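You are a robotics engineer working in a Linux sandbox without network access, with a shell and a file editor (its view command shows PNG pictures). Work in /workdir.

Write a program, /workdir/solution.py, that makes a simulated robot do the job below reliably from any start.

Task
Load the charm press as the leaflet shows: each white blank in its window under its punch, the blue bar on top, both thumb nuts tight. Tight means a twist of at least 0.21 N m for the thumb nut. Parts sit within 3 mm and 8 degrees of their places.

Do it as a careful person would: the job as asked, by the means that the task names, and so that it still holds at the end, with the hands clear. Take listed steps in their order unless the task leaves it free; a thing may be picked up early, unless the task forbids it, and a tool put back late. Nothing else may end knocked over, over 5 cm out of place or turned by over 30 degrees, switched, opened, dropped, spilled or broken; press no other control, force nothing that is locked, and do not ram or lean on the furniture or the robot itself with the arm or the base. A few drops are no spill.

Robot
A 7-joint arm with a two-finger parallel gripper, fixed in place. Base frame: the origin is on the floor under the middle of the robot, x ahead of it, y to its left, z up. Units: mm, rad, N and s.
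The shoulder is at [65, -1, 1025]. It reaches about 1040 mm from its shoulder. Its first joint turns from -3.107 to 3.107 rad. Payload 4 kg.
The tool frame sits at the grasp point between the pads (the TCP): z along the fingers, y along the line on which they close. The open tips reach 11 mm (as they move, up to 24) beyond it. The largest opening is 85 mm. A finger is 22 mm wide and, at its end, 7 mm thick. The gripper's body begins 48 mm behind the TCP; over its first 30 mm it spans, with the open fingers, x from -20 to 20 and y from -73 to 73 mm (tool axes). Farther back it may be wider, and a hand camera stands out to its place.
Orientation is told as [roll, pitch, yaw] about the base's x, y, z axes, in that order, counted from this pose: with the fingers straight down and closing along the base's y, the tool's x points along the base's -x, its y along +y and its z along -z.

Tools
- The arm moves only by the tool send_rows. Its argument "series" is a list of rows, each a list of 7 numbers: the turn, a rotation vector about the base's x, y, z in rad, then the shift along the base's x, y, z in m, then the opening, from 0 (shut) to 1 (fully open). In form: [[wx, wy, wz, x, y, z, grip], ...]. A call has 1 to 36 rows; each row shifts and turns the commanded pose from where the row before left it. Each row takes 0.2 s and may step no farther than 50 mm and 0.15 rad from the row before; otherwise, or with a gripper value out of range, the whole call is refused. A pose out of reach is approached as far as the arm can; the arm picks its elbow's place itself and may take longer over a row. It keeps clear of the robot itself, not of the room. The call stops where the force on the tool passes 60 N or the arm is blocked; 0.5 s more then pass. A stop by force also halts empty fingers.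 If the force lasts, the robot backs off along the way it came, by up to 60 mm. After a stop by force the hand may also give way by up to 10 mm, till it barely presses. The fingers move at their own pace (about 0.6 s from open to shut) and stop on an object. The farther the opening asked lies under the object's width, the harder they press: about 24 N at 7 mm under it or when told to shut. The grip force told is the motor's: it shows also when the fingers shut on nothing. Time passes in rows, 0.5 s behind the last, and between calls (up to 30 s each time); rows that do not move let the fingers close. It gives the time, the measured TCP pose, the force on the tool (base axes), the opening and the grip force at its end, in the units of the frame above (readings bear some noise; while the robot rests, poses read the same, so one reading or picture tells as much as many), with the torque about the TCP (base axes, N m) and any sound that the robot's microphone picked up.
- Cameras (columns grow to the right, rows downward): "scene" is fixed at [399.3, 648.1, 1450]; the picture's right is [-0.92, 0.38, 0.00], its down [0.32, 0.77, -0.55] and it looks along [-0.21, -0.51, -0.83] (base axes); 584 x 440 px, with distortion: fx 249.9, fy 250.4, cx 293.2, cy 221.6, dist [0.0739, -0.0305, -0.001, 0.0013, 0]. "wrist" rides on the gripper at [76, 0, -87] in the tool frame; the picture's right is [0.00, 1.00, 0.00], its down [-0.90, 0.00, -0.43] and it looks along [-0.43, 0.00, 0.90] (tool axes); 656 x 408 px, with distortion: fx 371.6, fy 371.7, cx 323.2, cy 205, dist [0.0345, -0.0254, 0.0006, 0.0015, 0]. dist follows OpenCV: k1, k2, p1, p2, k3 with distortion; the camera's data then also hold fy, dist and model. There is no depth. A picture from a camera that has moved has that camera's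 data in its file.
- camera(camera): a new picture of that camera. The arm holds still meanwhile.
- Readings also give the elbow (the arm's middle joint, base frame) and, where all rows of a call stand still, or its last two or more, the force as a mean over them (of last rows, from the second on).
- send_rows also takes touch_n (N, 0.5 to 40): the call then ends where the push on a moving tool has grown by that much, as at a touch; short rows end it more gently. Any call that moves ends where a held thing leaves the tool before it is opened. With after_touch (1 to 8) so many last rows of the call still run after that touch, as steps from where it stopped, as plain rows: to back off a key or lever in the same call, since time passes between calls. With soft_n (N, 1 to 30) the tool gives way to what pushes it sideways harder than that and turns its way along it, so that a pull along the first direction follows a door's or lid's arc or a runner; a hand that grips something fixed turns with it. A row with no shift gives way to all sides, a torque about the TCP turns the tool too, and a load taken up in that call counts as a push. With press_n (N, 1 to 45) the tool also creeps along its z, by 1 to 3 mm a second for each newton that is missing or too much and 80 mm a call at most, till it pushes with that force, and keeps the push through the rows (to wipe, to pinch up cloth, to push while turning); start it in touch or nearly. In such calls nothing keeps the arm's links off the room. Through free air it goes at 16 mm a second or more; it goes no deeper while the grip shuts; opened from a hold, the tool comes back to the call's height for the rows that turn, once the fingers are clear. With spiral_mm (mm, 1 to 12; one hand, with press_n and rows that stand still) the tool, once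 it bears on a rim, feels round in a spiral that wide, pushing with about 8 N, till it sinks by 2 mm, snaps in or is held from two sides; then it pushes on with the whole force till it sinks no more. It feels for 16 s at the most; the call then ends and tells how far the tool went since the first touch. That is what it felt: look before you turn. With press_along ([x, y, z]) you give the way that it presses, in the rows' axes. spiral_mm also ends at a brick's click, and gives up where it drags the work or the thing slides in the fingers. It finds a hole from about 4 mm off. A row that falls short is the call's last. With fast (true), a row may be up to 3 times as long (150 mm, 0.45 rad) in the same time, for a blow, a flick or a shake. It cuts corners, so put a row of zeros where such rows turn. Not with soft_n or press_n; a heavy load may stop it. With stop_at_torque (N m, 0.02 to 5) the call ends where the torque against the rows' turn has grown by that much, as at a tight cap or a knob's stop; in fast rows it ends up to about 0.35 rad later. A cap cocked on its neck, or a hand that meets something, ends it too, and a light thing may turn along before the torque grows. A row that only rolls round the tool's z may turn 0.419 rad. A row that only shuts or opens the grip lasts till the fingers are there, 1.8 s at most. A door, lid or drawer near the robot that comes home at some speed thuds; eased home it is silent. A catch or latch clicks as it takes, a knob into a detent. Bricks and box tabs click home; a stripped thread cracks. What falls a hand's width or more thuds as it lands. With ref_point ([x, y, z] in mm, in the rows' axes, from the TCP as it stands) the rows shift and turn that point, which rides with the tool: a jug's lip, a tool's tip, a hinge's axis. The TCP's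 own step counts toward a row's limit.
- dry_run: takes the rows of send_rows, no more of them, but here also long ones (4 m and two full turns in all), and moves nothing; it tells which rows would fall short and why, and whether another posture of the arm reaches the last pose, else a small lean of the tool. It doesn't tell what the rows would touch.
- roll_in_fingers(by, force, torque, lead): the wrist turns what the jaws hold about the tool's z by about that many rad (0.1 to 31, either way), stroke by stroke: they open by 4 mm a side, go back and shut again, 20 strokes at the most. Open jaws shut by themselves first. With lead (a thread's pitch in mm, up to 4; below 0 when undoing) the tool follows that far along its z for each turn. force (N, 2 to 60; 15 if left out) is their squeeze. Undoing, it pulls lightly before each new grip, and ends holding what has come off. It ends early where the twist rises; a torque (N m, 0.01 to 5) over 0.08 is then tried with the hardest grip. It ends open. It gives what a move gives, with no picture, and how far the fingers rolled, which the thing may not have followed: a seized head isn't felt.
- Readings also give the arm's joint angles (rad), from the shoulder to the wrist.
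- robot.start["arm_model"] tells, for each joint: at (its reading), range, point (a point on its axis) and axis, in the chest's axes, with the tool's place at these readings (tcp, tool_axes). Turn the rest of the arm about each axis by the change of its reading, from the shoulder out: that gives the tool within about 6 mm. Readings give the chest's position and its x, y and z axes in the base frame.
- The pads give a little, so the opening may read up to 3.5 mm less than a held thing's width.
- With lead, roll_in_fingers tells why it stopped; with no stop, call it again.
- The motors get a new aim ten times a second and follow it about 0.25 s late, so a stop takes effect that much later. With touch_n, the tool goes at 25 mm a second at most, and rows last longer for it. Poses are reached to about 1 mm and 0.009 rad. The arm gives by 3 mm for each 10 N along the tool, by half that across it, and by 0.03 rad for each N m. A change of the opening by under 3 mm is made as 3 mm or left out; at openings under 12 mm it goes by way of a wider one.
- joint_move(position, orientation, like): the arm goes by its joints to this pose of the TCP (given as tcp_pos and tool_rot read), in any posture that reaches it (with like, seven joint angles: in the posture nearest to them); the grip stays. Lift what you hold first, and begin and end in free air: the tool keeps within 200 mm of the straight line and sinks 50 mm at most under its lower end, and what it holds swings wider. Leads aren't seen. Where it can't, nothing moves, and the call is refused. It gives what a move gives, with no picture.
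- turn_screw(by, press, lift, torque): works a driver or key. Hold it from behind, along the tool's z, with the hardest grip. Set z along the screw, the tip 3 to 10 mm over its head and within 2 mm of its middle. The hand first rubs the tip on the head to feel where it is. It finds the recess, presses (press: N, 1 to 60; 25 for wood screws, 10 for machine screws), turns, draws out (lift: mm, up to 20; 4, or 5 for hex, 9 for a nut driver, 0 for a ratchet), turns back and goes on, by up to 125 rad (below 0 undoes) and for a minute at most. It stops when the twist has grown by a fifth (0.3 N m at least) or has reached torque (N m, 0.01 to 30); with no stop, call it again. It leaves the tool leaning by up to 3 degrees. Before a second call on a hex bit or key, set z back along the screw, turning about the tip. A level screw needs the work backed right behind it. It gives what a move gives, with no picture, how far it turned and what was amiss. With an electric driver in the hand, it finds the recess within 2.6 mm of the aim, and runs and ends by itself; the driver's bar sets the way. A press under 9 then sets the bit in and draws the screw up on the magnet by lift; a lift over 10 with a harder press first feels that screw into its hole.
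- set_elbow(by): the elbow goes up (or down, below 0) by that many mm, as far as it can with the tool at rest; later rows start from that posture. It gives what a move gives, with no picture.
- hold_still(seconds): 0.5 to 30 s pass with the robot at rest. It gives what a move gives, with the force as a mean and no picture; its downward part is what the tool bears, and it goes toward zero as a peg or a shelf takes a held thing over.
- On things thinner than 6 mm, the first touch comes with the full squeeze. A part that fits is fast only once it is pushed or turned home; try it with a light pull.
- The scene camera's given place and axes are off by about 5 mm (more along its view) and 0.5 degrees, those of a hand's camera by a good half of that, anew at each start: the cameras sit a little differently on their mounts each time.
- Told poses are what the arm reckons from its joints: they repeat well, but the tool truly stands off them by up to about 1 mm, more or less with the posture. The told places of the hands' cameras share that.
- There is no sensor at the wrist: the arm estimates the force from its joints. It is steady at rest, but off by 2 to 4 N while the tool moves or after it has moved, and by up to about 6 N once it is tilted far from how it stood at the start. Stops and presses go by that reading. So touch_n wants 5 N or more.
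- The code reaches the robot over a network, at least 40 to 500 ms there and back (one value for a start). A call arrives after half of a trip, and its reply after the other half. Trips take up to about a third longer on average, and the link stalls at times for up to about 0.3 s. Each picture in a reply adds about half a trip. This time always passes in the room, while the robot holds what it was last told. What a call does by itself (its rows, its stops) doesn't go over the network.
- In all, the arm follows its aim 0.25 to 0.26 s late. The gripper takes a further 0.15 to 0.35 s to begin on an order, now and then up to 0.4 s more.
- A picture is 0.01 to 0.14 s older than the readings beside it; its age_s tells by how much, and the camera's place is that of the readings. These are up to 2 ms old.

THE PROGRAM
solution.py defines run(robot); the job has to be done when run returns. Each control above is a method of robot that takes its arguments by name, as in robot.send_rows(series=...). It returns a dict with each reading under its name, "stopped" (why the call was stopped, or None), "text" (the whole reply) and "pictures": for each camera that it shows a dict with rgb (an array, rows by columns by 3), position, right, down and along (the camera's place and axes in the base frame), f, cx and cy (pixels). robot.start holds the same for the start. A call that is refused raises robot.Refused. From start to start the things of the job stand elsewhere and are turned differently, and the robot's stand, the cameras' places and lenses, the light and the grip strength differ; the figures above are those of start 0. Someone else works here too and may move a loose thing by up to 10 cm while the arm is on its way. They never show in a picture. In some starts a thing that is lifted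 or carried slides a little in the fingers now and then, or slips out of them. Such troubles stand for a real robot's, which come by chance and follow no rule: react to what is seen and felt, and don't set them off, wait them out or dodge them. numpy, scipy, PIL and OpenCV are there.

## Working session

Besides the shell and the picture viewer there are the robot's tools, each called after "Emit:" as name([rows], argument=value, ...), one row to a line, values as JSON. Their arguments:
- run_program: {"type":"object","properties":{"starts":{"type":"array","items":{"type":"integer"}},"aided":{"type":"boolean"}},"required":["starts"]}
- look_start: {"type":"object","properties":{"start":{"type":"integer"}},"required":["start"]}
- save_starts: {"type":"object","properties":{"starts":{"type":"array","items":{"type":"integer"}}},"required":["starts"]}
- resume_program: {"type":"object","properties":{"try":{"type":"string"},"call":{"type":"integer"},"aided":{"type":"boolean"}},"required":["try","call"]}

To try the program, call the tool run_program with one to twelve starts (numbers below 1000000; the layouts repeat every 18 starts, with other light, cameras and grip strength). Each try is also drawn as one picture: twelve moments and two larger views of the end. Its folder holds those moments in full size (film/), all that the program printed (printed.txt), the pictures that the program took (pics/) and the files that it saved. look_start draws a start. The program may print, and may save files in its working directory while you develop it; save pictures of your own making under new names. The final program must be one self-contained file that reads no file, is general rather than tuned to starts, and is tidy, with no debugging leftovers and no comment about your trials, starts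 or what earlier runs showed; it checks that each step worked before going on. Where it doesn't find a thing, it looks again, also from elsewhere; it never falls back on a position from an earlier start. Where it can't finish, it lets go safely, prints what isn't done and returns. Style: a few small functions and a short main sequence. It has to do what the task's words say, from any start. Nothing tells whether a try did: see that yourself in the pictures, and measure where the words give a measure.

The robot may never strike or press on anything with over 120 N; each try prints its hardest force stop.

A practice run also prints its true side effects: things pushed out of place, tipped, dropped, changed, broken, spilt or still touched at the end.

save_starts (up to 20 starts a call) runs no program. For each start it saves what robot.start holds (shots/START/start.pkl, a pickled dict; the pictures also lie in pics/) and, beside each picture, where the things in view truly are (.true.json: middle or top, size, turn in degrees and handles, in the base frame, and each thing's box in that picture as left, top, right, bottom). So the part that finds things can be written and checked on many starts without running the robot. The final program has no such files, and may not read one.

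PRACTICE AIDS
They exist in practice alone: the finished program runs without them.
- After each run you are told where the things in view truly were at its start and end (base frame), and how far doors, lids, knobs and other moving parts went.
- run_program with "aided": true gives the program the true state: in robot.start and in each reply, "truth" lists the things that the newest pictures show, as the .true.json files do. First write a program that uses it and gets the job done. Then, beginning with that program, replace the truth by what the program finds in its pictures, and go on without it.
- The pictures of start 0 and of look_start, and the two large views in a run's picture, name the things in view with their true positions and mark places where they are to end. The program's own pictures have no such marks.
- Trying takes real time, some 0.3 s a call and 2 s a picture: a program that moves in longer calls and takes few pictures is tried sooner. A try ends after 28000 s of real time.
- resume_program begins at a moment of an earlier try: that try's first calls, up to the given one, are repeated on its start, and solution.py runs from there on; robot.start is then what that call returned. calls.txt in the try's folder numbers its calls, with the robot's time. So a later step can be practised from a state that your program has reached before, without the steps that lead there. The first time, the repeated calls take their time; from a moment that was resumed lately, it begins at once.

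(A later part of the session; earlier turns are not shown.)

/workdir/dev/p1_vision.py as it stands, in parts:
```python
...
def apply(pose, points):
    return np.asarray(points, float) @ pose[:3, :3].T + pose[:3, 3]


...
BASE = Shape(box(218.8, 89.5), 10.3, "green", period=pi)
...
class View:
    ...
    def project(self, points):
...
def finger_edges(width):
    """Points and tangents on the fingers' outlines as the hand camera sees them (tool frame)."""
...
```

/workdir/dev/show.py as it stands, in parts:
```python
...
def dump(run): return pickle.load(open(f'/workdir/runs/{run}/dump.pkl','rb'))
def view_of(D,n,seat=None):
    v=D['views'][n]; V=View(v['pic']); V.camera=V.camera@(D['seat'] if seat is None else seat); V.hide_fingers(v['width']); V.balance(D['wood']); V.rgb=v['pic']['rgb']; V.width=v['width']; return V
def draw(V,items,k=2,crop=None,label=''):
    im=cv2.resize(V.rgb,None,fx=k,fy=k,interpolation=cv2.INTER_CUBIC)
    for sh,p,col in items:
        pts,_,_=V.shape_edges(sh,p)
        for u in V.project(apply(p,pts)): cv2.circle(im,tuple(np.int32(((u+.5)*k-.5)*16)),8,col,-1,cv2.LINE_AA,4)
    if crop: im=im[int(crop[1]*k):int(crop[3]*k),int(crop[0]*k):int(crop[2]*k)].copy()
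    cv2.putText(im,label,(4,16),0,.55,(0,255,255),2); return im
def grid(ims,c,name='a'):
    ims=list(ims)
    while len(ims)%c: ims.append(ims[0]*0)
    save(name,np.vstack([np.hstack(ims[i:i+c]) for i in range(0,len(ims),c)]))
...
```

```bash
cd /workdir/dev; cat p4_steps.py; cat dbg.py; cat show.py
```

```text
# ---------------------------------------------------------------- picking

def slide(bench, part, shift):
    """Draw a part over the table under the shut fingertips."""
    arm, shape = bench.arm, SHAPES[part.name]
    bench.feel(part.pose @ flat(0, -21 if part.name == "die plate" else 0, shape.height))
    arm.move(flat(*shift) @ arm.tool, step=4, press_n=10, press_along=[0, 0, -1])
    bench.loose = [other._replace(pose=flat(*shift) @ part.pose) if other is part else other for other in bench.loose]


def approach(bench, name, seat):
    """Bring the open hand over the part, as a picture from there shows it. Returns the part and the grasp."""
    arm, options, view = bench.arm, grasps(bench, name, seat), None
    for _ in range(12):
        part = bench.locate(name)
        grasp = best_grasp(bench, options, part, part.pose)
        tool = grasp.tool if grasp else flat(*part.pose[:3, 3], bench.sideways(part.pose)) @ flat(-30) @ DOWN
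        tool = leaned(raised(tool, bench.table + TRAVEL - tool[2, 3]))
        seen_now = part.view is view
        if seen_now and grasp and norm(tool[:2, 3] - arm.tool[:2, 3]) < 25 and turn_between(tool, arm.tool) < 0.25:
            return part, grasp
        if seen_now and not grasp and norm(tool[:2, 3] - arm.tool[:2, 3]) < 70:
            slide(bench, part, way_out(bench, options, part))
            view = None
            continue
        if seen_now and grasp:
            options = [option._replace(cost=option.cost - 2 * (turn_between(option.hold, grasp.hold) < 0.2)) for option in options]
        arm.rise(bench.table + TRAVEL)
        arm.opening = OPEN
        view = bench.picture(tool)
        bench.update(view)
    raise Trouble(f"the {name} does not show clearly")


class Load:
    """A part in the fingers; `hold` is the tool's pose in the part's frame."""

    def __init__(self, view, name, grasp):
        self.name, self.shape, self.sort, self.grasp = name, SHAPES[name], name.split()[1], grasp
        pose, self.support = fit(view, self.shape, view.tool @ inv(grasp.hold), (2, 2, 0, 0, 0, 0.1), (10, 6, 4, 3, 2, 2))
        self.hold = inv(pose) @ view.tool

    def follow(self, view):
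        """See whether the part has slid in the fingers, and where to."""
        before = view.tool @ inv(self.hold)
        pose, support = fit(view, self.shape, before, (0.5, 0.5, 0, 0, 0, 0.02), (4, 3, 2, 2))
        if norm(pose[:3, 3] - before[:3, 3]) > 0.9 or support < 0.75 * self.support:
            starts = [view.tool @ about_tips((0, pitch, 0)) @ flat(z=drop) @ inv(self.hold)
                      for pitch in (0, -0.06, 0.06, -0.15, 0.15) for drop in (0, 4)]
            free = max((fit(view, self.shape, start, (2, 2, 2, 0.05, 0.05, 0.05), (12, 8, 5, 3, 2, 2)) for start in starts),
                       key=lambda option: option[1])
            if free[1] > support + 0.03:
                pose, support = free
        if support < 0.3:
            raise Trouble(f"the {self.name} sits askew in the fingers")
        self.hold = inv(pose) @ view.tool
        view.hide_shape(self.shape, pose)


def pick(bench, name, seat):
    """Take the part off the table."""
    arm = bench.arm
    part, grasp = approach(bench, name, seat)
    arm.opening = grasp.opening
    arm.move(leaned(raised(grasp.tool, 32)))
    if not arm.move(grasp.tool, step=4, touch_n=8):
        raise Trouble(f"the fingers met something on the way down to the {name}")
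    arm.grip(0)
    if abs(arm.width - grasp.width) > 4:
        arm.grip(grasp.opening)
        raise Trouble(f"the fingers missed the {name}")
    arm.held_width = arm.width
    bench.loose = [other for other in bench.loose if other is not part]
    bench.load = Load(bench.picture(), name, grasp)
    arm.move(leaned(raised(grasp.tool, 25)))
    bench.load.follow(bench.picture())
    return bench.load


def put_back(bench):
    """Set what the fingers hold down where it was taken, and lift the hand clear."""
    arm = bench.arm
    if arm.held_width:
        grasp = bench.load.grasp
        bench.go(raised(grasp.tool, 40))
        arm.move(raised(grasp.tool, -3), step=2, touch_n=6)
        arm.grip(grasp.opening)
    arm.rise(bench.table + TRAVEL)


# ---------------------------------------------------------------- placing

# Heights over a part's seat: where it first meets the press, and where the fingers let go of it.
ENTRY = {"pad": 7, "plate": POST_TOP - 24, "blank": 14, "punch": 5, "bar": POST_TOP - 55, "nut": POST_TOP - 67}
RELEASE = {"pad": 0, "plate": 0, "blank": 10.2, "punch": 0, "bar": 0, "nut": 7}


def frame_in(bench, view, sort, frame):
    """The pose of the press by this picture: by the die plate for what goes into its windows, else by the base."""
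    shape, height = (SHAPES["die plate"], 24) if sort in ("blank", "punch") else (BASE, 0)
    for other, pose in bench.fixed():
        if pose[2, 3] + other.height > bench.table + height + shape.height + 3:
            view.hide_shape(other, pose)
    return fit(view, shape, raised(frame, height), (0.7, 0.7, 0, 0, 0, 0.003), (4, 3, 2, 2))[0] @ flat(z=-height)


def line_up(bench, load, seat):
    """Bring the part just over its seat, by pictures that show both. Returns the seat's pose."""
    frame = dict(bench.placed)["die plate"] @ flat(z=-24) if load.sort in ("blank", "punch") else bench.press
    for gap, aside in ((16, 15 * (load.sort == "plate")), (4, 0)):
        view = bench.picture(raised(frame @ seat @ flat(y=aside) @ load.hold, ENTRY[load.sort] + gap))
        load.follow(view)
        frame = frame_in(bench, view, load.sort, frame)
    bench.arm.move(raised(frame @ seat @ load.hold, ENTRY[load.sort] + 3))
    return frame @ seat


def insert(bench, load, goal):
    """Lower the part till it rests at its depth, feeling round for the way in if it catches."""
    arm, tool = bench.arm, raised(goal @ load.hold, RELEASE[load.sort])
    arm.move(raised(tool, -3.5), step=2.5 if ENTRY[load.sort] > 20 else 1.5, touch_n=9)
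    for options in ({}, {"spiral_mm": 3}):
        if arm.tool[2, 3] - tool[2, 3] > 1.5:
            arm.press(12, **options)
    if arm.tool[2, 3] - tool[2, 3] > 2:
        raise Trouble(f"the {load.name} does not go in")


def place(bench, load, seat):
    """Put the held part into its seat, let go and look at it."""
    arm = bench.arm
    goal = line_up(bench, load, seat @ flat(yaw=load.grasp.turn))
    insert(bench, load, goal)
    bench.picture()
    arm.grip(arm.width + 10)
    arm.rise(bench.table + TRAVEL)
    arm.grip(OPEN)
    rest = raised(goal, RELEASE["nut"]) if load.sort == "nut" else goal
    pose, support = fit(bench.picture(), load.shape, rest, (1, 1, 0, 0, 0, 0.02), (4, 3, 2, 2))
    bench.placed.append((load.name, pose))
    bench.wanted[load.name] -= 1


def install(bench, name, seat):
    """Fetch a part and seat it, starting over when something goes wrong."""
    for _ in range(6):
        try:
            return place(bench, pick(bench, name, seat), seat)
        except Trouble as trouble:
            print(f"Trying again: {trouble}.")
            put_back(bench)
    raise Trouble(f"the {name} could not be put in")


def run(robot):
    bench = Bench(Arm(robot))
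    bench.find_press()
    for name, seat in SEATS:
        install(bench, name, seat)


# ======== debug tail
import pickle,sys,traceback,time
np.set_printoptions(precision=2,suppress=True,linewidth=170)
def P6(p): return np.r_[p[:3,3],np.degrees(Rotation.from_matrix(p[:3,:3]).as_rotvec())].round(1)
class Log:
    def __init__(s,r): s.r=r; s.start=r.start; s.Refused=r.Refused; s.f=open('log.txt','w'); s.n=0; s.truth={}; s.pics=[]
    def __getattr__(s,k):
        def call(**kw):
            r=getattr(s.r,k)(**kw); s.n+=1
            a={q:v for q,v in kw.items() if q not in('series','like','orientation')}
            if 'series' in kw: S=np.array(kw['series']); a.update(n=len(S),d=(S[:,3:6].sum(0)*1e3).round(1).tolist(),g=int(S[-1,6]*85))
            if k=='camera': print(s.n,'camera',file=s.f)
            else:
                extra=[l for l in r['text'].split('\n') if l.split(':')[0] not in ('time_s','tcp_pos','tool_rot','ft_force','moment','width','finger_force','joint angles','elbow','chest position','chest axes','mean force',"joints allow a turn about the tool's z of")]
                extra=' | '.join(extra).replace("the force on the tool changed by as much as was asked; the commanded pose now lies on the row's line, as far along as the tool got",'TOUCH').replace('stopped in row','row')
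                print(s.n,k.replace('send_rows','>'),' '.join(f'{q}={v}' for q,v in a.items()),'t',r['time_s'],np.array(r['tcp_pos']),'F',np.array(r['ft_force']),'M%.2f'%r['moment'][2],'w',r['width'],'STOP' if r['stopped'] else '',extra,file=s.f)
            s.f.flush(); s.last=r
            return r
        return call
    def say(s,*a): print('   #',*a,file=s.f); s.f.flush()
LOG=None
def spy(name,show,owner=None):
    f=getattr(owner,name) if owner else globals()[name]
    def g(*a,**k):
        r=f(*a,**k)
        try: LOG.say(name,*show(r,*a,**k))
        except Exception as e: LOG.say(name,'?',repr(e))
        return r
    setattr(owner,name,g) if owner else globals().__setitem__(name,g)
FITS=[]
_fit=fit
def fit(view,shape,pose,*a,**k):
    r=_fit(view,shape,pose,*a,**k)
    who=sys._getframe(1).f_code.co_name
    if who not in('search','update'):
        nm=[n for n,s in SHAPES.items() if s is shape]
        nm=nm or ['base']; LOG.say('fit',who,nm[0],P6(inv(pose)@r[0]),'%.2f'%r[1]); FITS.append((view.n,who,nm,pose,r[0],r[1]))
    return r
_vi=View.__init__
VIEWS={}
def vi(self,p):
    _vi(self,p); self.n=LOG.n; VIEWS[self.n]=dict(pic=p,width=LOG.bench.arm.width if hasattr(LOG,'bench') and 'bench' in LOG.__dict__ else 85)
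View.__init__=vi
_bi=Bench.__init__
def bi(self,*a): _bi(self,*a); LOG.bench=self
Bench.__init__=bi
spy('find_press',lambda r,b:(P6(b.press),P6(b.camera_seat),[(p.name,round(float(p.score),2),p.pose[:2,3].round().tolist()) for p in b.loose]),Bench)
spy('approach',lambda r,b,n,s:(n,'%.2f'%r[0].score,P6(r[0].pose),'hold',P6(r[1].hold@DOWN),'w %.1f %.1f'%(r[1].width,r[1].opening),'turn %.2f'%r[1].turn,'lean',lean_and_yaw(r[1].tool)[0]))
spy('insert',lambda r,b,l,g:(l.name,'left %.1f'%(b.arm.tool[2,3]-(g@l.hold)[2,3]-RELEASE[l.sort]),'goal',P6(inv(b.press)@g)))
_T=Trouble.__init__
def ti(self,*a): _T(self,*a); LOG.say('TROUBLE',*a)
Trouble.__init__=ti
spy('way_out',lambda r,*a:(r,))
_run=run
def run(robot):
    global LOG
    LOG=Log(robot)
    try: _run(LOG)
    except Exception: traceback.print_exc(file=LOG.f); LOG.f.flush(); print(traceback.format_exc()[-600:])
    b=LOG.bench
    pickle.dump(dict(views=VIEWS,fits=FITS,seat=b.camera_seat,wood=b.wood,press=b.press,placed=b.placed),open('dump.pkl','wb'))
import sys,pickle,glob
exec(open('/workdir/dev/main.py').read())
from lib import save
def P6(p): return np.r_[p[:3,3],np.degrees(Rotation.from_matrix(p[:3,:3]).as_rotvec())].round(1)
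np.set_printoptions(precision=2,suppress=True,linewidth=170)
def dump(run): return pickle.load(open(f'/workdir/runs/{run}/dump.pkl','rb'))
def view_of(D,n,seat=None):
    v=D['views'][n]; V=View(v['pic']); V.camera=V.camera@(D['seat'] if seat is None else seat); V.hide_fingers(v['width']); V.balance(D['wood']); V.rgb=v['pic']['rgb']; V.width=v['width']; return V
def draw(V,items,k=2,crop=None,label=''):
    im=cv2.resize(V.rgb,None,fx=k,fy=k,interpolation=cv2.INTER_CUBIC)
    for sh,p,col in items:
        pts,_,_=V.shape_edges(sh,p)
        for u in V.project(apply(p,pts)): cv2.circle(im,tuple(np.int32(((u+.5)*k-.5)*16)),8,col,-1,cv2.LINE_AA,4)
    if crop: im=im[int(crop[1]*k):int(crop[3]*k),int(crop[0]*k):int(crop[2]*k)].copy()
    cv2.putText(im,label,(4,16),0,.55,(0,255,255),2); return im
def grid(ims,c,name='a'):
    ims=list(ims)
    while len(ims)%c: ims.append(ims[0]*0)
    save(name,np.vstack([np.hstack(ims[i:i+c]) for i in range(0,len(ims),c)]))
if __name__=='__main__':
    D=dump(sys.argv[1]); k=float(sys.argv[2]); c=int(sys.argv[3]); crop=eval(sys.argv[4]); ims=[]
    for n in map(int,sys.argv[5:]):
        V=view_of(D,n); ims.append(draw(V,[(SHAPES.get(f[2][0],BASE),f[4],(0,255,0) if f[1] in('follow','__init__','<genexpr>','held_pose') else (0,255,255)) for f in D['fits'] if f[0]==n and f[2]],k,crop,str(n)))
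    grid(ims,c)
```

View /workdir/start0/pics/000_scene.png

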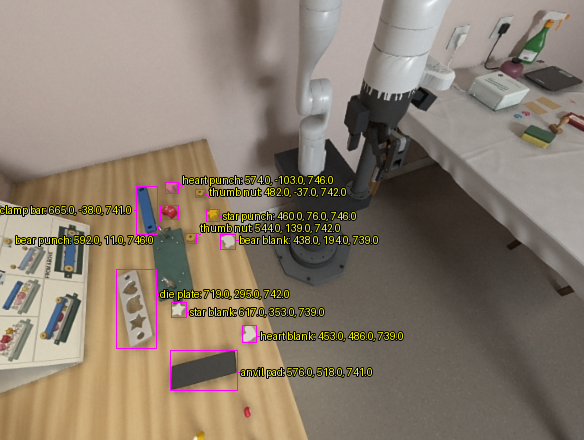

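```bash
cd /workdir/runs; ls; head -60 011_start22/log.txt | cut -c1-230
```

```text
002_start1
003_start15
004_start15
005_start4
005_start9
006_start0
006_start1
006_start2
006_start3
006_start5
006_start6
006_start7
006_start8
007_start10
007_start11
007_start12
007_start13
007_start14
007_start15
007_start16
007_start17
008_start15
009_start2
010_start2
011_start18
011_start19
011_start21
011_start22
011_start23
011_start24
011_start25
011_start26
011_start27
011_start28
011_start29
011_start31
1 joint_move position=[530.0, 100.0, 1048.0] t 8.8 [ 530.    99.9 1047.8] F [ 1.7  0.6 -2.2] M-0.14 w 85.2  
2 > n=1 d=[0.0, 0.0, 0.0] g=85 t 9.6 [ 530.   100.  1047.8] F [ 1.7  0.7 -2. ] M-0.13 w 85.2  
3 > n=12 d=[84.5, 310.1, -44.9] g=85 t 12.7 [ 615.   410.2 1002.5] F [-1.5  0.6 -1.2] M-0.09 w 85.2  
4 camera
5 > n=9 d=[-0.7, -220.1, 0.2] g=85 t 15.4 [ 613.9  189.6 1003.2] F [-1.7  0.  -1.1] M-0.08 w 85.2  
6 camera
7 > n=9 d=[0.1, -219.5, -0.6] g=85 t 18.1 [ 613.6  -29.5 1002.4] F [-1.5 -2.1 -1.1] M0.03 w 85.2  
8 camera
9 > n=9 d=[0.3, -220.4, 0.4] g=85 t 20.8 [ 614.3 -250.1 1002.7] F [-0.5  0.9 -1.9] M-0.18 w 85.2  
10 camera
11 > n=24 d=[46.5, 401.3, -83.6] g=85 t 28.1 [661.1 151.2 918.7] F [ 0.5  0.6 -0.4] M-0.08 w 85.2  
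12 camera
13 > n=19 d=[22.3, -48.4, -48.0] g=85 t 32.8 [683.9 103.4 871.5] F [-0.7  0.5  0.8] M-0.06 w 85.2  
14 > n=2 d=[0.0, 0.0, -6.2] g=85 t 33.9 [683.5 103.6 864.8] F [ 0.8  2.2 -1.6] M-0.07 w 85.2  
15 camera
16 > n=2 d=[0.0, 0.0, 6.4] g=85 t 35.2 [683.7 103.4 870.8] F [-0.4  1.1 -1.3] M-0.04 w 85.2  
17 > n=19 d=[-23.0, -49.5, 47.9] g=85 t 39.7 [660.3  54.1 919.3] F [-0.1  0.9 -2.2] M0.01 w 85.2  
18 camera
19 > n=4 d=[2.9, 45.4, -46.9] g=0 t 42.9 [664.   99.7 872.7] F [-0.7  0.9 -1.4] M-0.10 w 0.0  
20 > n=5 d=[0.0, 0.0, -92.0] g=0 t 44.5 [663.7  99.5 780.3] F [ 0.6 -0.9 -1.2] M-0.03 w 0.0  
21 > touch_n=6 n=14 d=[0.0, 0.0, -20.0] g=0 t 47.4 [663.9  99.3 770.3] F [-0.3  0.2  0.3] M-0.02 w 0.0 STOP row 11: TOUCH
   # find_press [663.8  98.7 734.3  -0.   -0.  -90.1] [ 0.4 -3.  13.3 -0.3  0.3 -0.2] [('anvil pad', 0.92, [602.0, 346.0]), ('thumb nut', 0.8, [655.0, -228.0]), ('star punch', 0.78, [498.0, -148.0]), ('bear punch', 0.77, [544.0, -
22 > n=5 d=[0.0, 0.0, 102.0] g=0 t 63.9 [663.5  99.4 872.5] F [ 0.2  0.8 -2.2] M-0.18 w 0.0  
23 > n=20 d=[-32.1, 253.3, 0.0] g=85 t 68.5 [631.8 352.6 871.5] F [-0.4  0.1  1.4] M-0.07 w 85.2  
24 camera
   # approach anvil pad 0.73 [601.6 345.2 734.3   0.    0.   12. ] hold [ 31.    0.   24.2   0.    0.  180. ] w 47.5 63.5 turn 3.14 lean [ 0. -0.  0.]
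25 > n=4 d=[-0.6, -0.8, -81.1] g=63 t 71.4 [631.1 351.8 791. ] F [-0.3  0.9 -0.6] M-0.04 w 63.2  
26 > touch_n=8 n=9 d=[0.0, 0.0, -32.0] g=63 t 73.9 [631.2 351.5 757.9] F [ 0.  -0.1 -1.5] M-0.07 w 63.2  
27 > n=1 d=[0.0, 0.0, 0.0] g=0 t 75.8 [631.1 351.5 759. ] F [-1.6  0.3 -1.5] M-0.15 w 48.0  
28 camera
   # fit __init__ anvil pad [ 0.7 -0.4  0.  -0.  -0.  -0.3] 0.65
29 > n=2 d=[0.2, 0.3, 24.5] g=0 t 77.2 [631.8 352.1 783.4] F [ 1.4 -0.1 -0.8] M-0.07 w 48.0  
30 camera
   # fit follow anvil pad [-0.1 -0.  -0.  -0.  -0.  -0. ] 0.66
31 > n=4 d=[0.0, 0.0, 89.0] g=0 t 78.9 [631.5 352.3 872.1] F [-1.1  0.3 -1.7] M-0.14 w 48.0  
32 > n=17 d=[30.9, -223.1, 0.0] g=0 t 83.0 [662.5 129.  872.1] F [-0.1  1.9 -1.7] M-0.05 w 48.0  
33 > n=4 d=[0.0, 0.0, -78.8] g=0 t 84.4 [661.5 128.7 793.6] F [ 1.  -0.7 -1. ] M0.00 w 48.0  
34 camera
   # fit follow anvil pad [ 0.3  0.   0.  -0.  -0.  -0. ] 0.44
   # fit <genexpr> anvil pad [-0.5  0.6 -2.1  0.1  0.3  0. ] 0.66
   # fit <genexpr> anvil pad [-0.4  0.7  1.5  0.6 -0.1 -0. ] 0.67
   # fit <genexpr> anvil pad [-0.5  0.4 -3.2 -0.4 -2.5  0.2] 0.66
   # fit <genexpr> anvil pad [-0.3  0.6  0.   0.2 -3.2  0. ] 0.66
   # fit <genexpr> anvil pad [-1.4  0.7 -0.9 -0.5  3.  -0.1] 0.56
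   # fit <genexpr> anvil pad [-0.5  0.8  3.2  0.5  3.1 -0.1] 0.68
   # fit <genexpr> anvil pad [-0.5 -0.1 -4.5 -1.4 -6.4  0.5] 0.59
   # fit <genexpr> anvil pad [-0.1  0.4 -1.9 -0.4 -7.6  0.2] 0.66
   # fit <genexpr> anvil pad [-4.3  0.8  2.2  0.3  7.9 -0.2] 0.77
   # fit <genexpr> anvil pad [-0.7  2.   2.   1.8  4.4 -1.2] 0.54
   # fit frame_in base [ 0.   0.4  0.   0.   0.  -0. ] 0.87
35 > n=2 d=[2.0, 4.6, -10.0] g=0 t 86.2 [664.5 133.5 783.2] F [-2.2  0.2 -1.9] M-0.18 w 48.0  
36 camera
   # fit follow anvil pad [ 0.  0.  0. -0. -0. -0.] 0.60
   # fit frame_in base [-0.1 -0.3  0.   0.   0.  -0. ] 0.88
37 > n=2 d=[-1.1, 0.3, -0.4] g=0 t 87.5 [663.2 134.3 783.7] F [-0.1  0.5 -2.1] M-0.01 w 48.0  
38 > touch_n=9 n=10 d=[0.0, 0.0, -13.5] g=0 t 90.3 [663.6 133.7 776. ] F [-1.7  0.5  0.1] M0.07 w 48.0 STOP row 10: TOUCH
39 > press_n=12 press_along=[0, 0, -1] n=5 d=[0.0, 0.0, 0.0] g=0 t 92.0 [663.7 133.5 774.5] F [-4.8  0.  11.5] M0.06 w 48.0  
   # insert anvil pad left 1.4 goal [ -0.1   0.1  12.    0.    0.  180. ]
40 camera
41 > n=1 d=[0.0, 0.0, 0.0] g=58 t 93.7 [663.3 133.3 774.5] F [-0.9  0.2 -0.6] M-0.05 w 58.0  
```

```bash
cd /workdir/dev; export OMP_NUM_THREADS=1; grep -h "find_press" ../runs/011_start*/log.txt | cut -c1-100
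cat > k1.py <<'E'
import sys
exec(open('/workdir/dev/show.py').read().split("if __name__")[0])
D=dump(sys.argv[1]); ns=[n for n in sorted(D['views']) if n>0][:7]
ims=[]
for n in ns[:1]+ns[4:7]:
    V=view_of(D,n); im=draw(V,[(BASE,D['press'],(0,255,255))],1.5,None,str(n))
    for u in V.project(apply(V.tool,finger_edges(V.width)[0])): cv2.circle(im,tuple(np.int32(((u+.5)*1.5-.5)*16)),16,(255,0,0),-1,cv2.LINE_AA,4)
    ims.append(im)
grid(ims,2)
E
python3 k1.py 011_start22
```

```text
   # find_press [614.  200.2 735.2  -0.   -0.  -90.1] [ 3.6 -4.4  3.2  0.1  0.   0.2] [('heart blank
   # find_press [663.7  48.4 736.1  -0.   -0.  -90.1] [ 1.2 -1.1 -2.9 -0.4  0.3 -0.3] [('thumb nut',
   # find_press [612.2 150.3 734.8   0.    0.  -90. ] [ 0.8 -1.8 -1.2 -0.1 -0.1  0.6] [('thumb nut',
   # find_press [663.8  98.7 734.3  -0.   -0.  -90.1] [ 0.4 -3.  13.3 -0.3  0.3 -0.2] [('anvil pad',
   # find_press [662.2  99.7 735.2  -0.   -0.  -90.1] [ 0.8 -2.6 -1.8 -0.1 -0.2  0.4] [('star punch'
   # find_press [514.8 250.2 735.7  -0.   -0.  -90. ] [ 2.2 -2.3 -2.6 -0.1  0.  -0. ] [('clamp bar',
   # find_press [562.9 200.9 734.9  -0.   -0.  -90.1] [ 0.3 -1.8  1.4 -0.2 -0.   0.1] [('heart punch
   # find_press [514.7 100.  735.   -0.   -0.  -90. ] [ 2.   0.1  2.9 -0.2 -0.2  0.1] [('clamp bar',
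   # find_press [662.8 149.8 735.1  -0.   -0.  -90.2] [ 0.4 -1.3  2.3 -0.4 -0.4 -0.2] [('clamp bar',
   # find_press [512.8 149.6 735.   -0.   -0.  -90. ] [ 2.6 -2.6 -3.5 -0.1  0.2 -0.2] [('heart blank
   # find_press [614.   99.8 736.3  -0.   -0.  -90. ] [ 0.9 -4.6  1.7 -0.4  0.2  0. ] [('anvil pad',
   # find_press [613.5 249.6 734.6   0.    0.  -90. ] [ 3.8  1.7 -1.2 -0.2 -0.2 -0.1] [('bear punch'
```

View /workdir/pics/a.png

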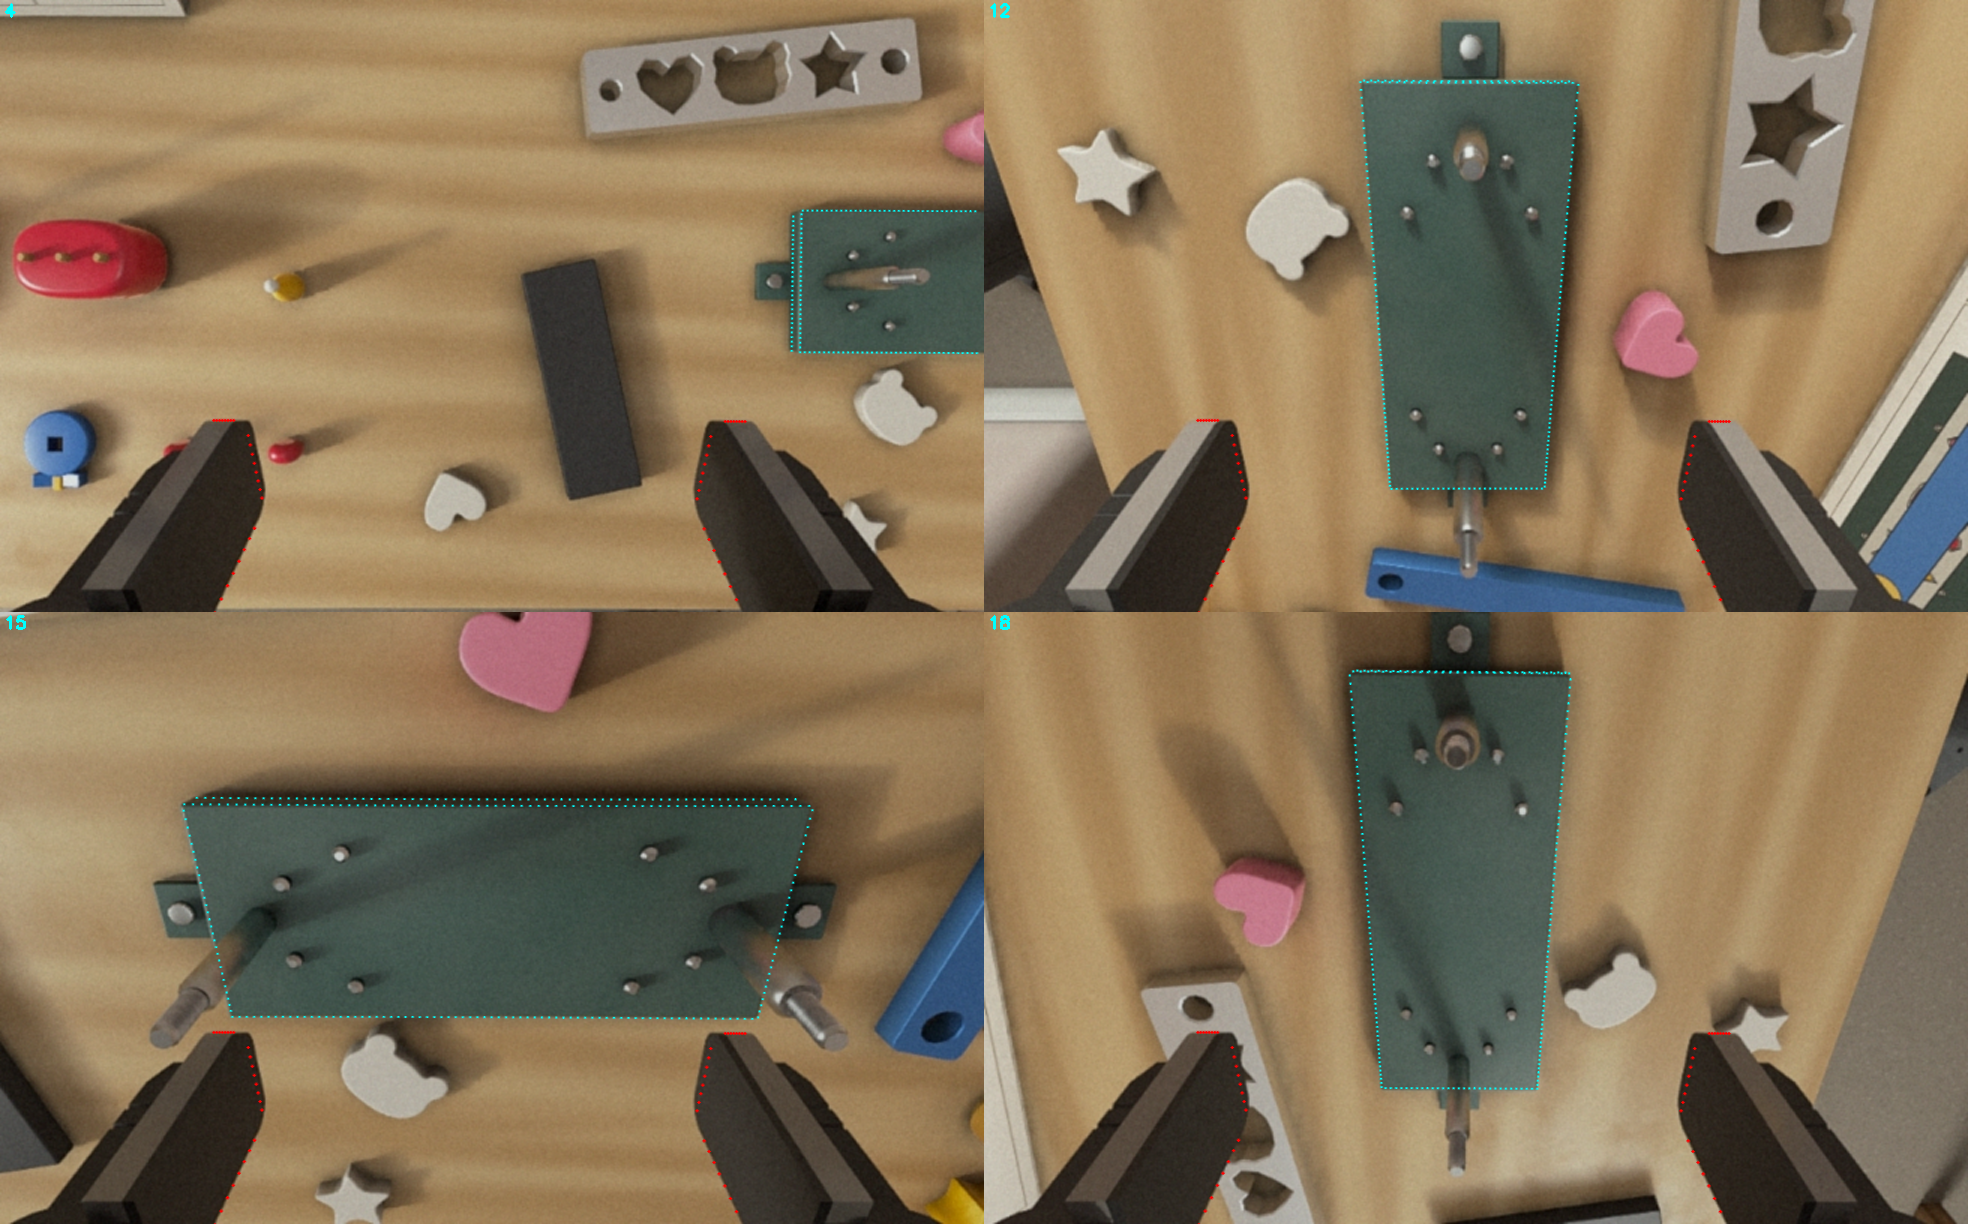

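```bash
cd /workdir/dev; export OMP_NUM_THREADS=1; sed -n 60,110p ../runs/011_start22/log.txt | cut -c1-170 | grep -v genexpr; grep -n "camera" ../runs/011_start22/log.txt | head -24 | tr '\n' ' '
```

```text
41 > n=1 d=[0.0, 0.0, 0.0] g=58 t 93.7 [663.3 133.3 774.5] F [-0.9  0.2 -0.6] M-0.05 w 58.0  
42 > n=5 d=[0.0, 0.0, 98.0] g=58 t 95.3 [663.5 134.1 865.2] F [-1.3 -1.5 -2.7] M-0.02 w 58.0  
43 > n=1 d=[0.0, 0.0, 0.0] g=85 t 96.6 [663.5 133.9 864.9] F [-1.3 -1.5 -2.8] M-0.02 w 85.2  
44 camera
   # fit place anvil pad [ 0.9 -0.6  0.   0.   0.   0.4] 0.48
45 > n=2 d=[0.0, 0.0, 7.5] g=85 t 97.9 [663.2 133.9 871.8] F [-0.5  0.7 -0.3] M-0.07 w 85.2  
46 > n=7 d=[114.2, 133.6, -0.4] g=85 t 100.0 [777.4 267.5 871.8] F [-0.1  1.1 -0.9] M-0.12 w 85.2  
47 camera
   # way_out [-11.31  11.31   0.  ]
48 > n=3 d=[-9.4, -29.3, 0.3] g=0 t 103.4 [767.6 238.6 872. ] F [-1.8  0.4 -1.3] M-0.12 w 0.0  
49 > n=4 d=[0.9, 0.3, -89.9] g=0 t 104.8 [768.4 238.7 781.7] F [ 0.1  0.4 -0.9] M-0.04 w 0.0  
50 > touch_n=6 n=14 d=[0.1, 0.0, -20.0] g=0 t 107.7 [768.5 238.7 772.4] F [-1.3 -0.6 -1.8] M-0.02 w 0.0 STOP row 11: TOUCH
51 > press_n=10 press_along=[0, 0, -1] n=4 d=[-11.3, 11.3, 0.0] g=0 t 109.2 [762.8 247.  772.4] F [ 3.1 -2.8  8.8] M-0.03 w 0.0  
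52 > n=5 d=[-0.5, -0.2, 99.8] g=0 t 110.9 [756.5 249.7 861.6] F [ 0.   0.1 -1.7] M-0.08 w 0.0  
53 > n=2 d=[0.0, 0.0, 10.7] g=85 t 112.4 [756.6 249.6 872.7] F [-0.6  0.9 -1.9] M-0.18 w 85.2  
54 > n=36 d=[24.2, -29.9, -0.1] g=85 t 120.3 [780.7 219.7 872.6] F [-0.9  0.3 -0.5] M-0.19 w 85.2  
55 > n=3 d=[0.2, -0.2, -0.0] g=85 t 121.5 [780.6 219.1 871.9] F [-0.1  0.9 -1.5] M-0.04 w 85.2  
56 camera
   # way_out [-11.31  11.31   0.  ]
57 > n=4 d=[-17.0, 25.2, 0.3] g=0 t 124.6 [763.5 244.2 872.5] F [-0.5 -0.3 -2.8] M-0.10 w 0.0  
58 > n=4 d=[0.9, 0.3, -89.9] g=0 t 126.1 [764.6 244.8 782.2] F [-1.1  1.  -0.7] M0.00 w 0.0  
59 > touch_n=6 n=14 d=[0.1, 0.0, -20.0] g=0 t 129.1 [764.8 244.8 772.5] F [-0.8 -0.1  0.8] M-0.04 w 0.0 STOP row 12: TOUCH
60 > press_n=10 press_along=[0, 0, -1] n=4 d=[-11.3, 11.3, 0.0] g=0 t 130.5 [756.5 257.1 772.3] F [1.7 0.7 7.1] M0.08 w 0.0  
61 > n=5 d=[-0.5, -0.2, 99.9] g=0 t 132.2 [753.3 255.9 862.9] F [ 0.6  1.8 -1. ] M-0.02 w 0.0  
62 > n=2 d=[-0.2, -0.1, 9.4] g=85 t 133.4 [752.4 255.6 873.1] F [-0.5  0.  -1.3] M-0.07 w 85.2  
63 > n=5 d=[23.5, -30.3, -0.1] g=85 t 135.1 [776.7 225.3 871.8] F [-0.5 -1.5 -0.5] M-0.09 w 85.2  
64 camera
   # approach die plate 0.74 [780.2 259.8 734.3   0.    0.  -83.7] hold [ 32.5  -0.   23.7   1.9  -0.  180. ] w 51.4 67.4 turn 0.00 lean [ 0.03 -0.1   0.  ]
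65 > n=4 d=[3.9, 2.1, -79.4] g=67 t 138.1 [780.2 227.3 793. ] F [-1.1  0.9 -1.7] M-0.07 w 67.2  
66 > touch_n=8 n=8 d=[0.1, 0.0, -32.0] g=67 t 140.3 [780.4 227.7 760.9] F [-1.9 -0.6  0.7] M0.06 w 67.2  
67 > n=1 d=[0.0, 0.0, 0.0] g=0 t 142.1 [779.9 227.3 760.9] F [ 0.6  0.5 -1.5] M-0.07 w 52.5  
68 camera
   # fit __init__ die plate [ 0.1  0.2 -0.  -0.  -0.   0.5] 0.27
69 > n=2 d=[0.6, 0.0, 24.7] g=0 t 144.3 [781.1 228.7 787.2] F [-0.8  0.5 -4.4] M-0.14 w 52.5  
70 camera
   # fit follow die plate [-0.1 -0.3  0.   0.  -0.   0.2] 0.24
   # TROUBLE the die plate sits askew in the fingers
71 > n=2 d=[-0.4, -0.8, 14.7] g=0 t 146.3 [780.6 227.2 800.5] F [-0.9  1.1 -4.2] M-0.04 w 52.5  
72 > touch_n=6 n=22 d=[0.2, 0.1, -43.0] g=0 t 151.6 [780.  227.2 760.9] F [-0.9 -0.5 -2.1] M-0.11 w 52.5 STOP row 22: TOUCH
73 > n=1 d=[0.0, 0.0, 0.0] g=67 t 152.6 [780.2 227.3 761.1] F [-1.   0.9 -1.6] M-0.17 w 68.0  
74 > n=5 d=[-0.8, -0.3, 111.3] g=67 t 154.2 [779.4 226.2 872.3] F [-1.   2.1 -2.5] M-0.15 w 68.0  
75 > n=21 d=[-160.9, -38.3, 132.0] g=85 t 159.1 [ 618.3  188.7 1004.5] F [-1.3 -0.6 -1.9] M-0.06 w 84.8  
76 camera
77 > n=21 d=[159.9, 39.0, -132.3] g=85 t 166.7 [778.9 227.4 873.2] F [-1.5  0.9 -0.5] M-0.21 w 84.8  
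78 camera
   # approach die plate 0.75 [779.7 259.6 734.3   0.    0.  -84. ] hold [ 32.5  -0.   23.7   1.9  -0.  180. ] w 51.4 67.4 turn 0.00 lean [ 0.03 -0.1   0.  ]
79 > n=4 d=[0.9, -0.2, -81.0] g=67 t 169.5 [778.9 226.9 792.1] F [-0.1 -1.2 -1.5] M-0.02 w 68.0  
80 > touch_n=8 n=8 d=[0.1, 0.0, -32.0] g=67 t 171.8 [779.7 226.4 759.5] F [-0.1  1.2 -0.9] M-0.11 w 68.0  
81 > n=1 d=[0.0, 0.0, 0.0] g=0 t 173.5 [779.3 226.7 760.2] F [-0.3  1.2 -1.6] M-0.05 w 52.5  
82 camera
   # fit __init__ die plate [-0.1  0.   0.   0.   0.   0.7] 0.32
4:4 camera 6:6 camera 8:8 camera 10:10 camera 12:12 camera 15:15 camera 18:18 camera 25:24 camera 30:28 camera 33:30 camera 38:34 camera 52:36 camera 59:40 camera 63:44 camera 67:47 camera 77:56 camera 86:64 camera 91:68 camera 94:70 camera 102:76 camera 104:78 camera 109:82 camera 112:84 camera 120:90 camera 
```

```bash
cd /workdir/dev; export OMP_NUM_THREADS=1; python3 show.py 011_start22 1.5 2 None 28 34 44 68 70 64
```

```text
(no output)
```

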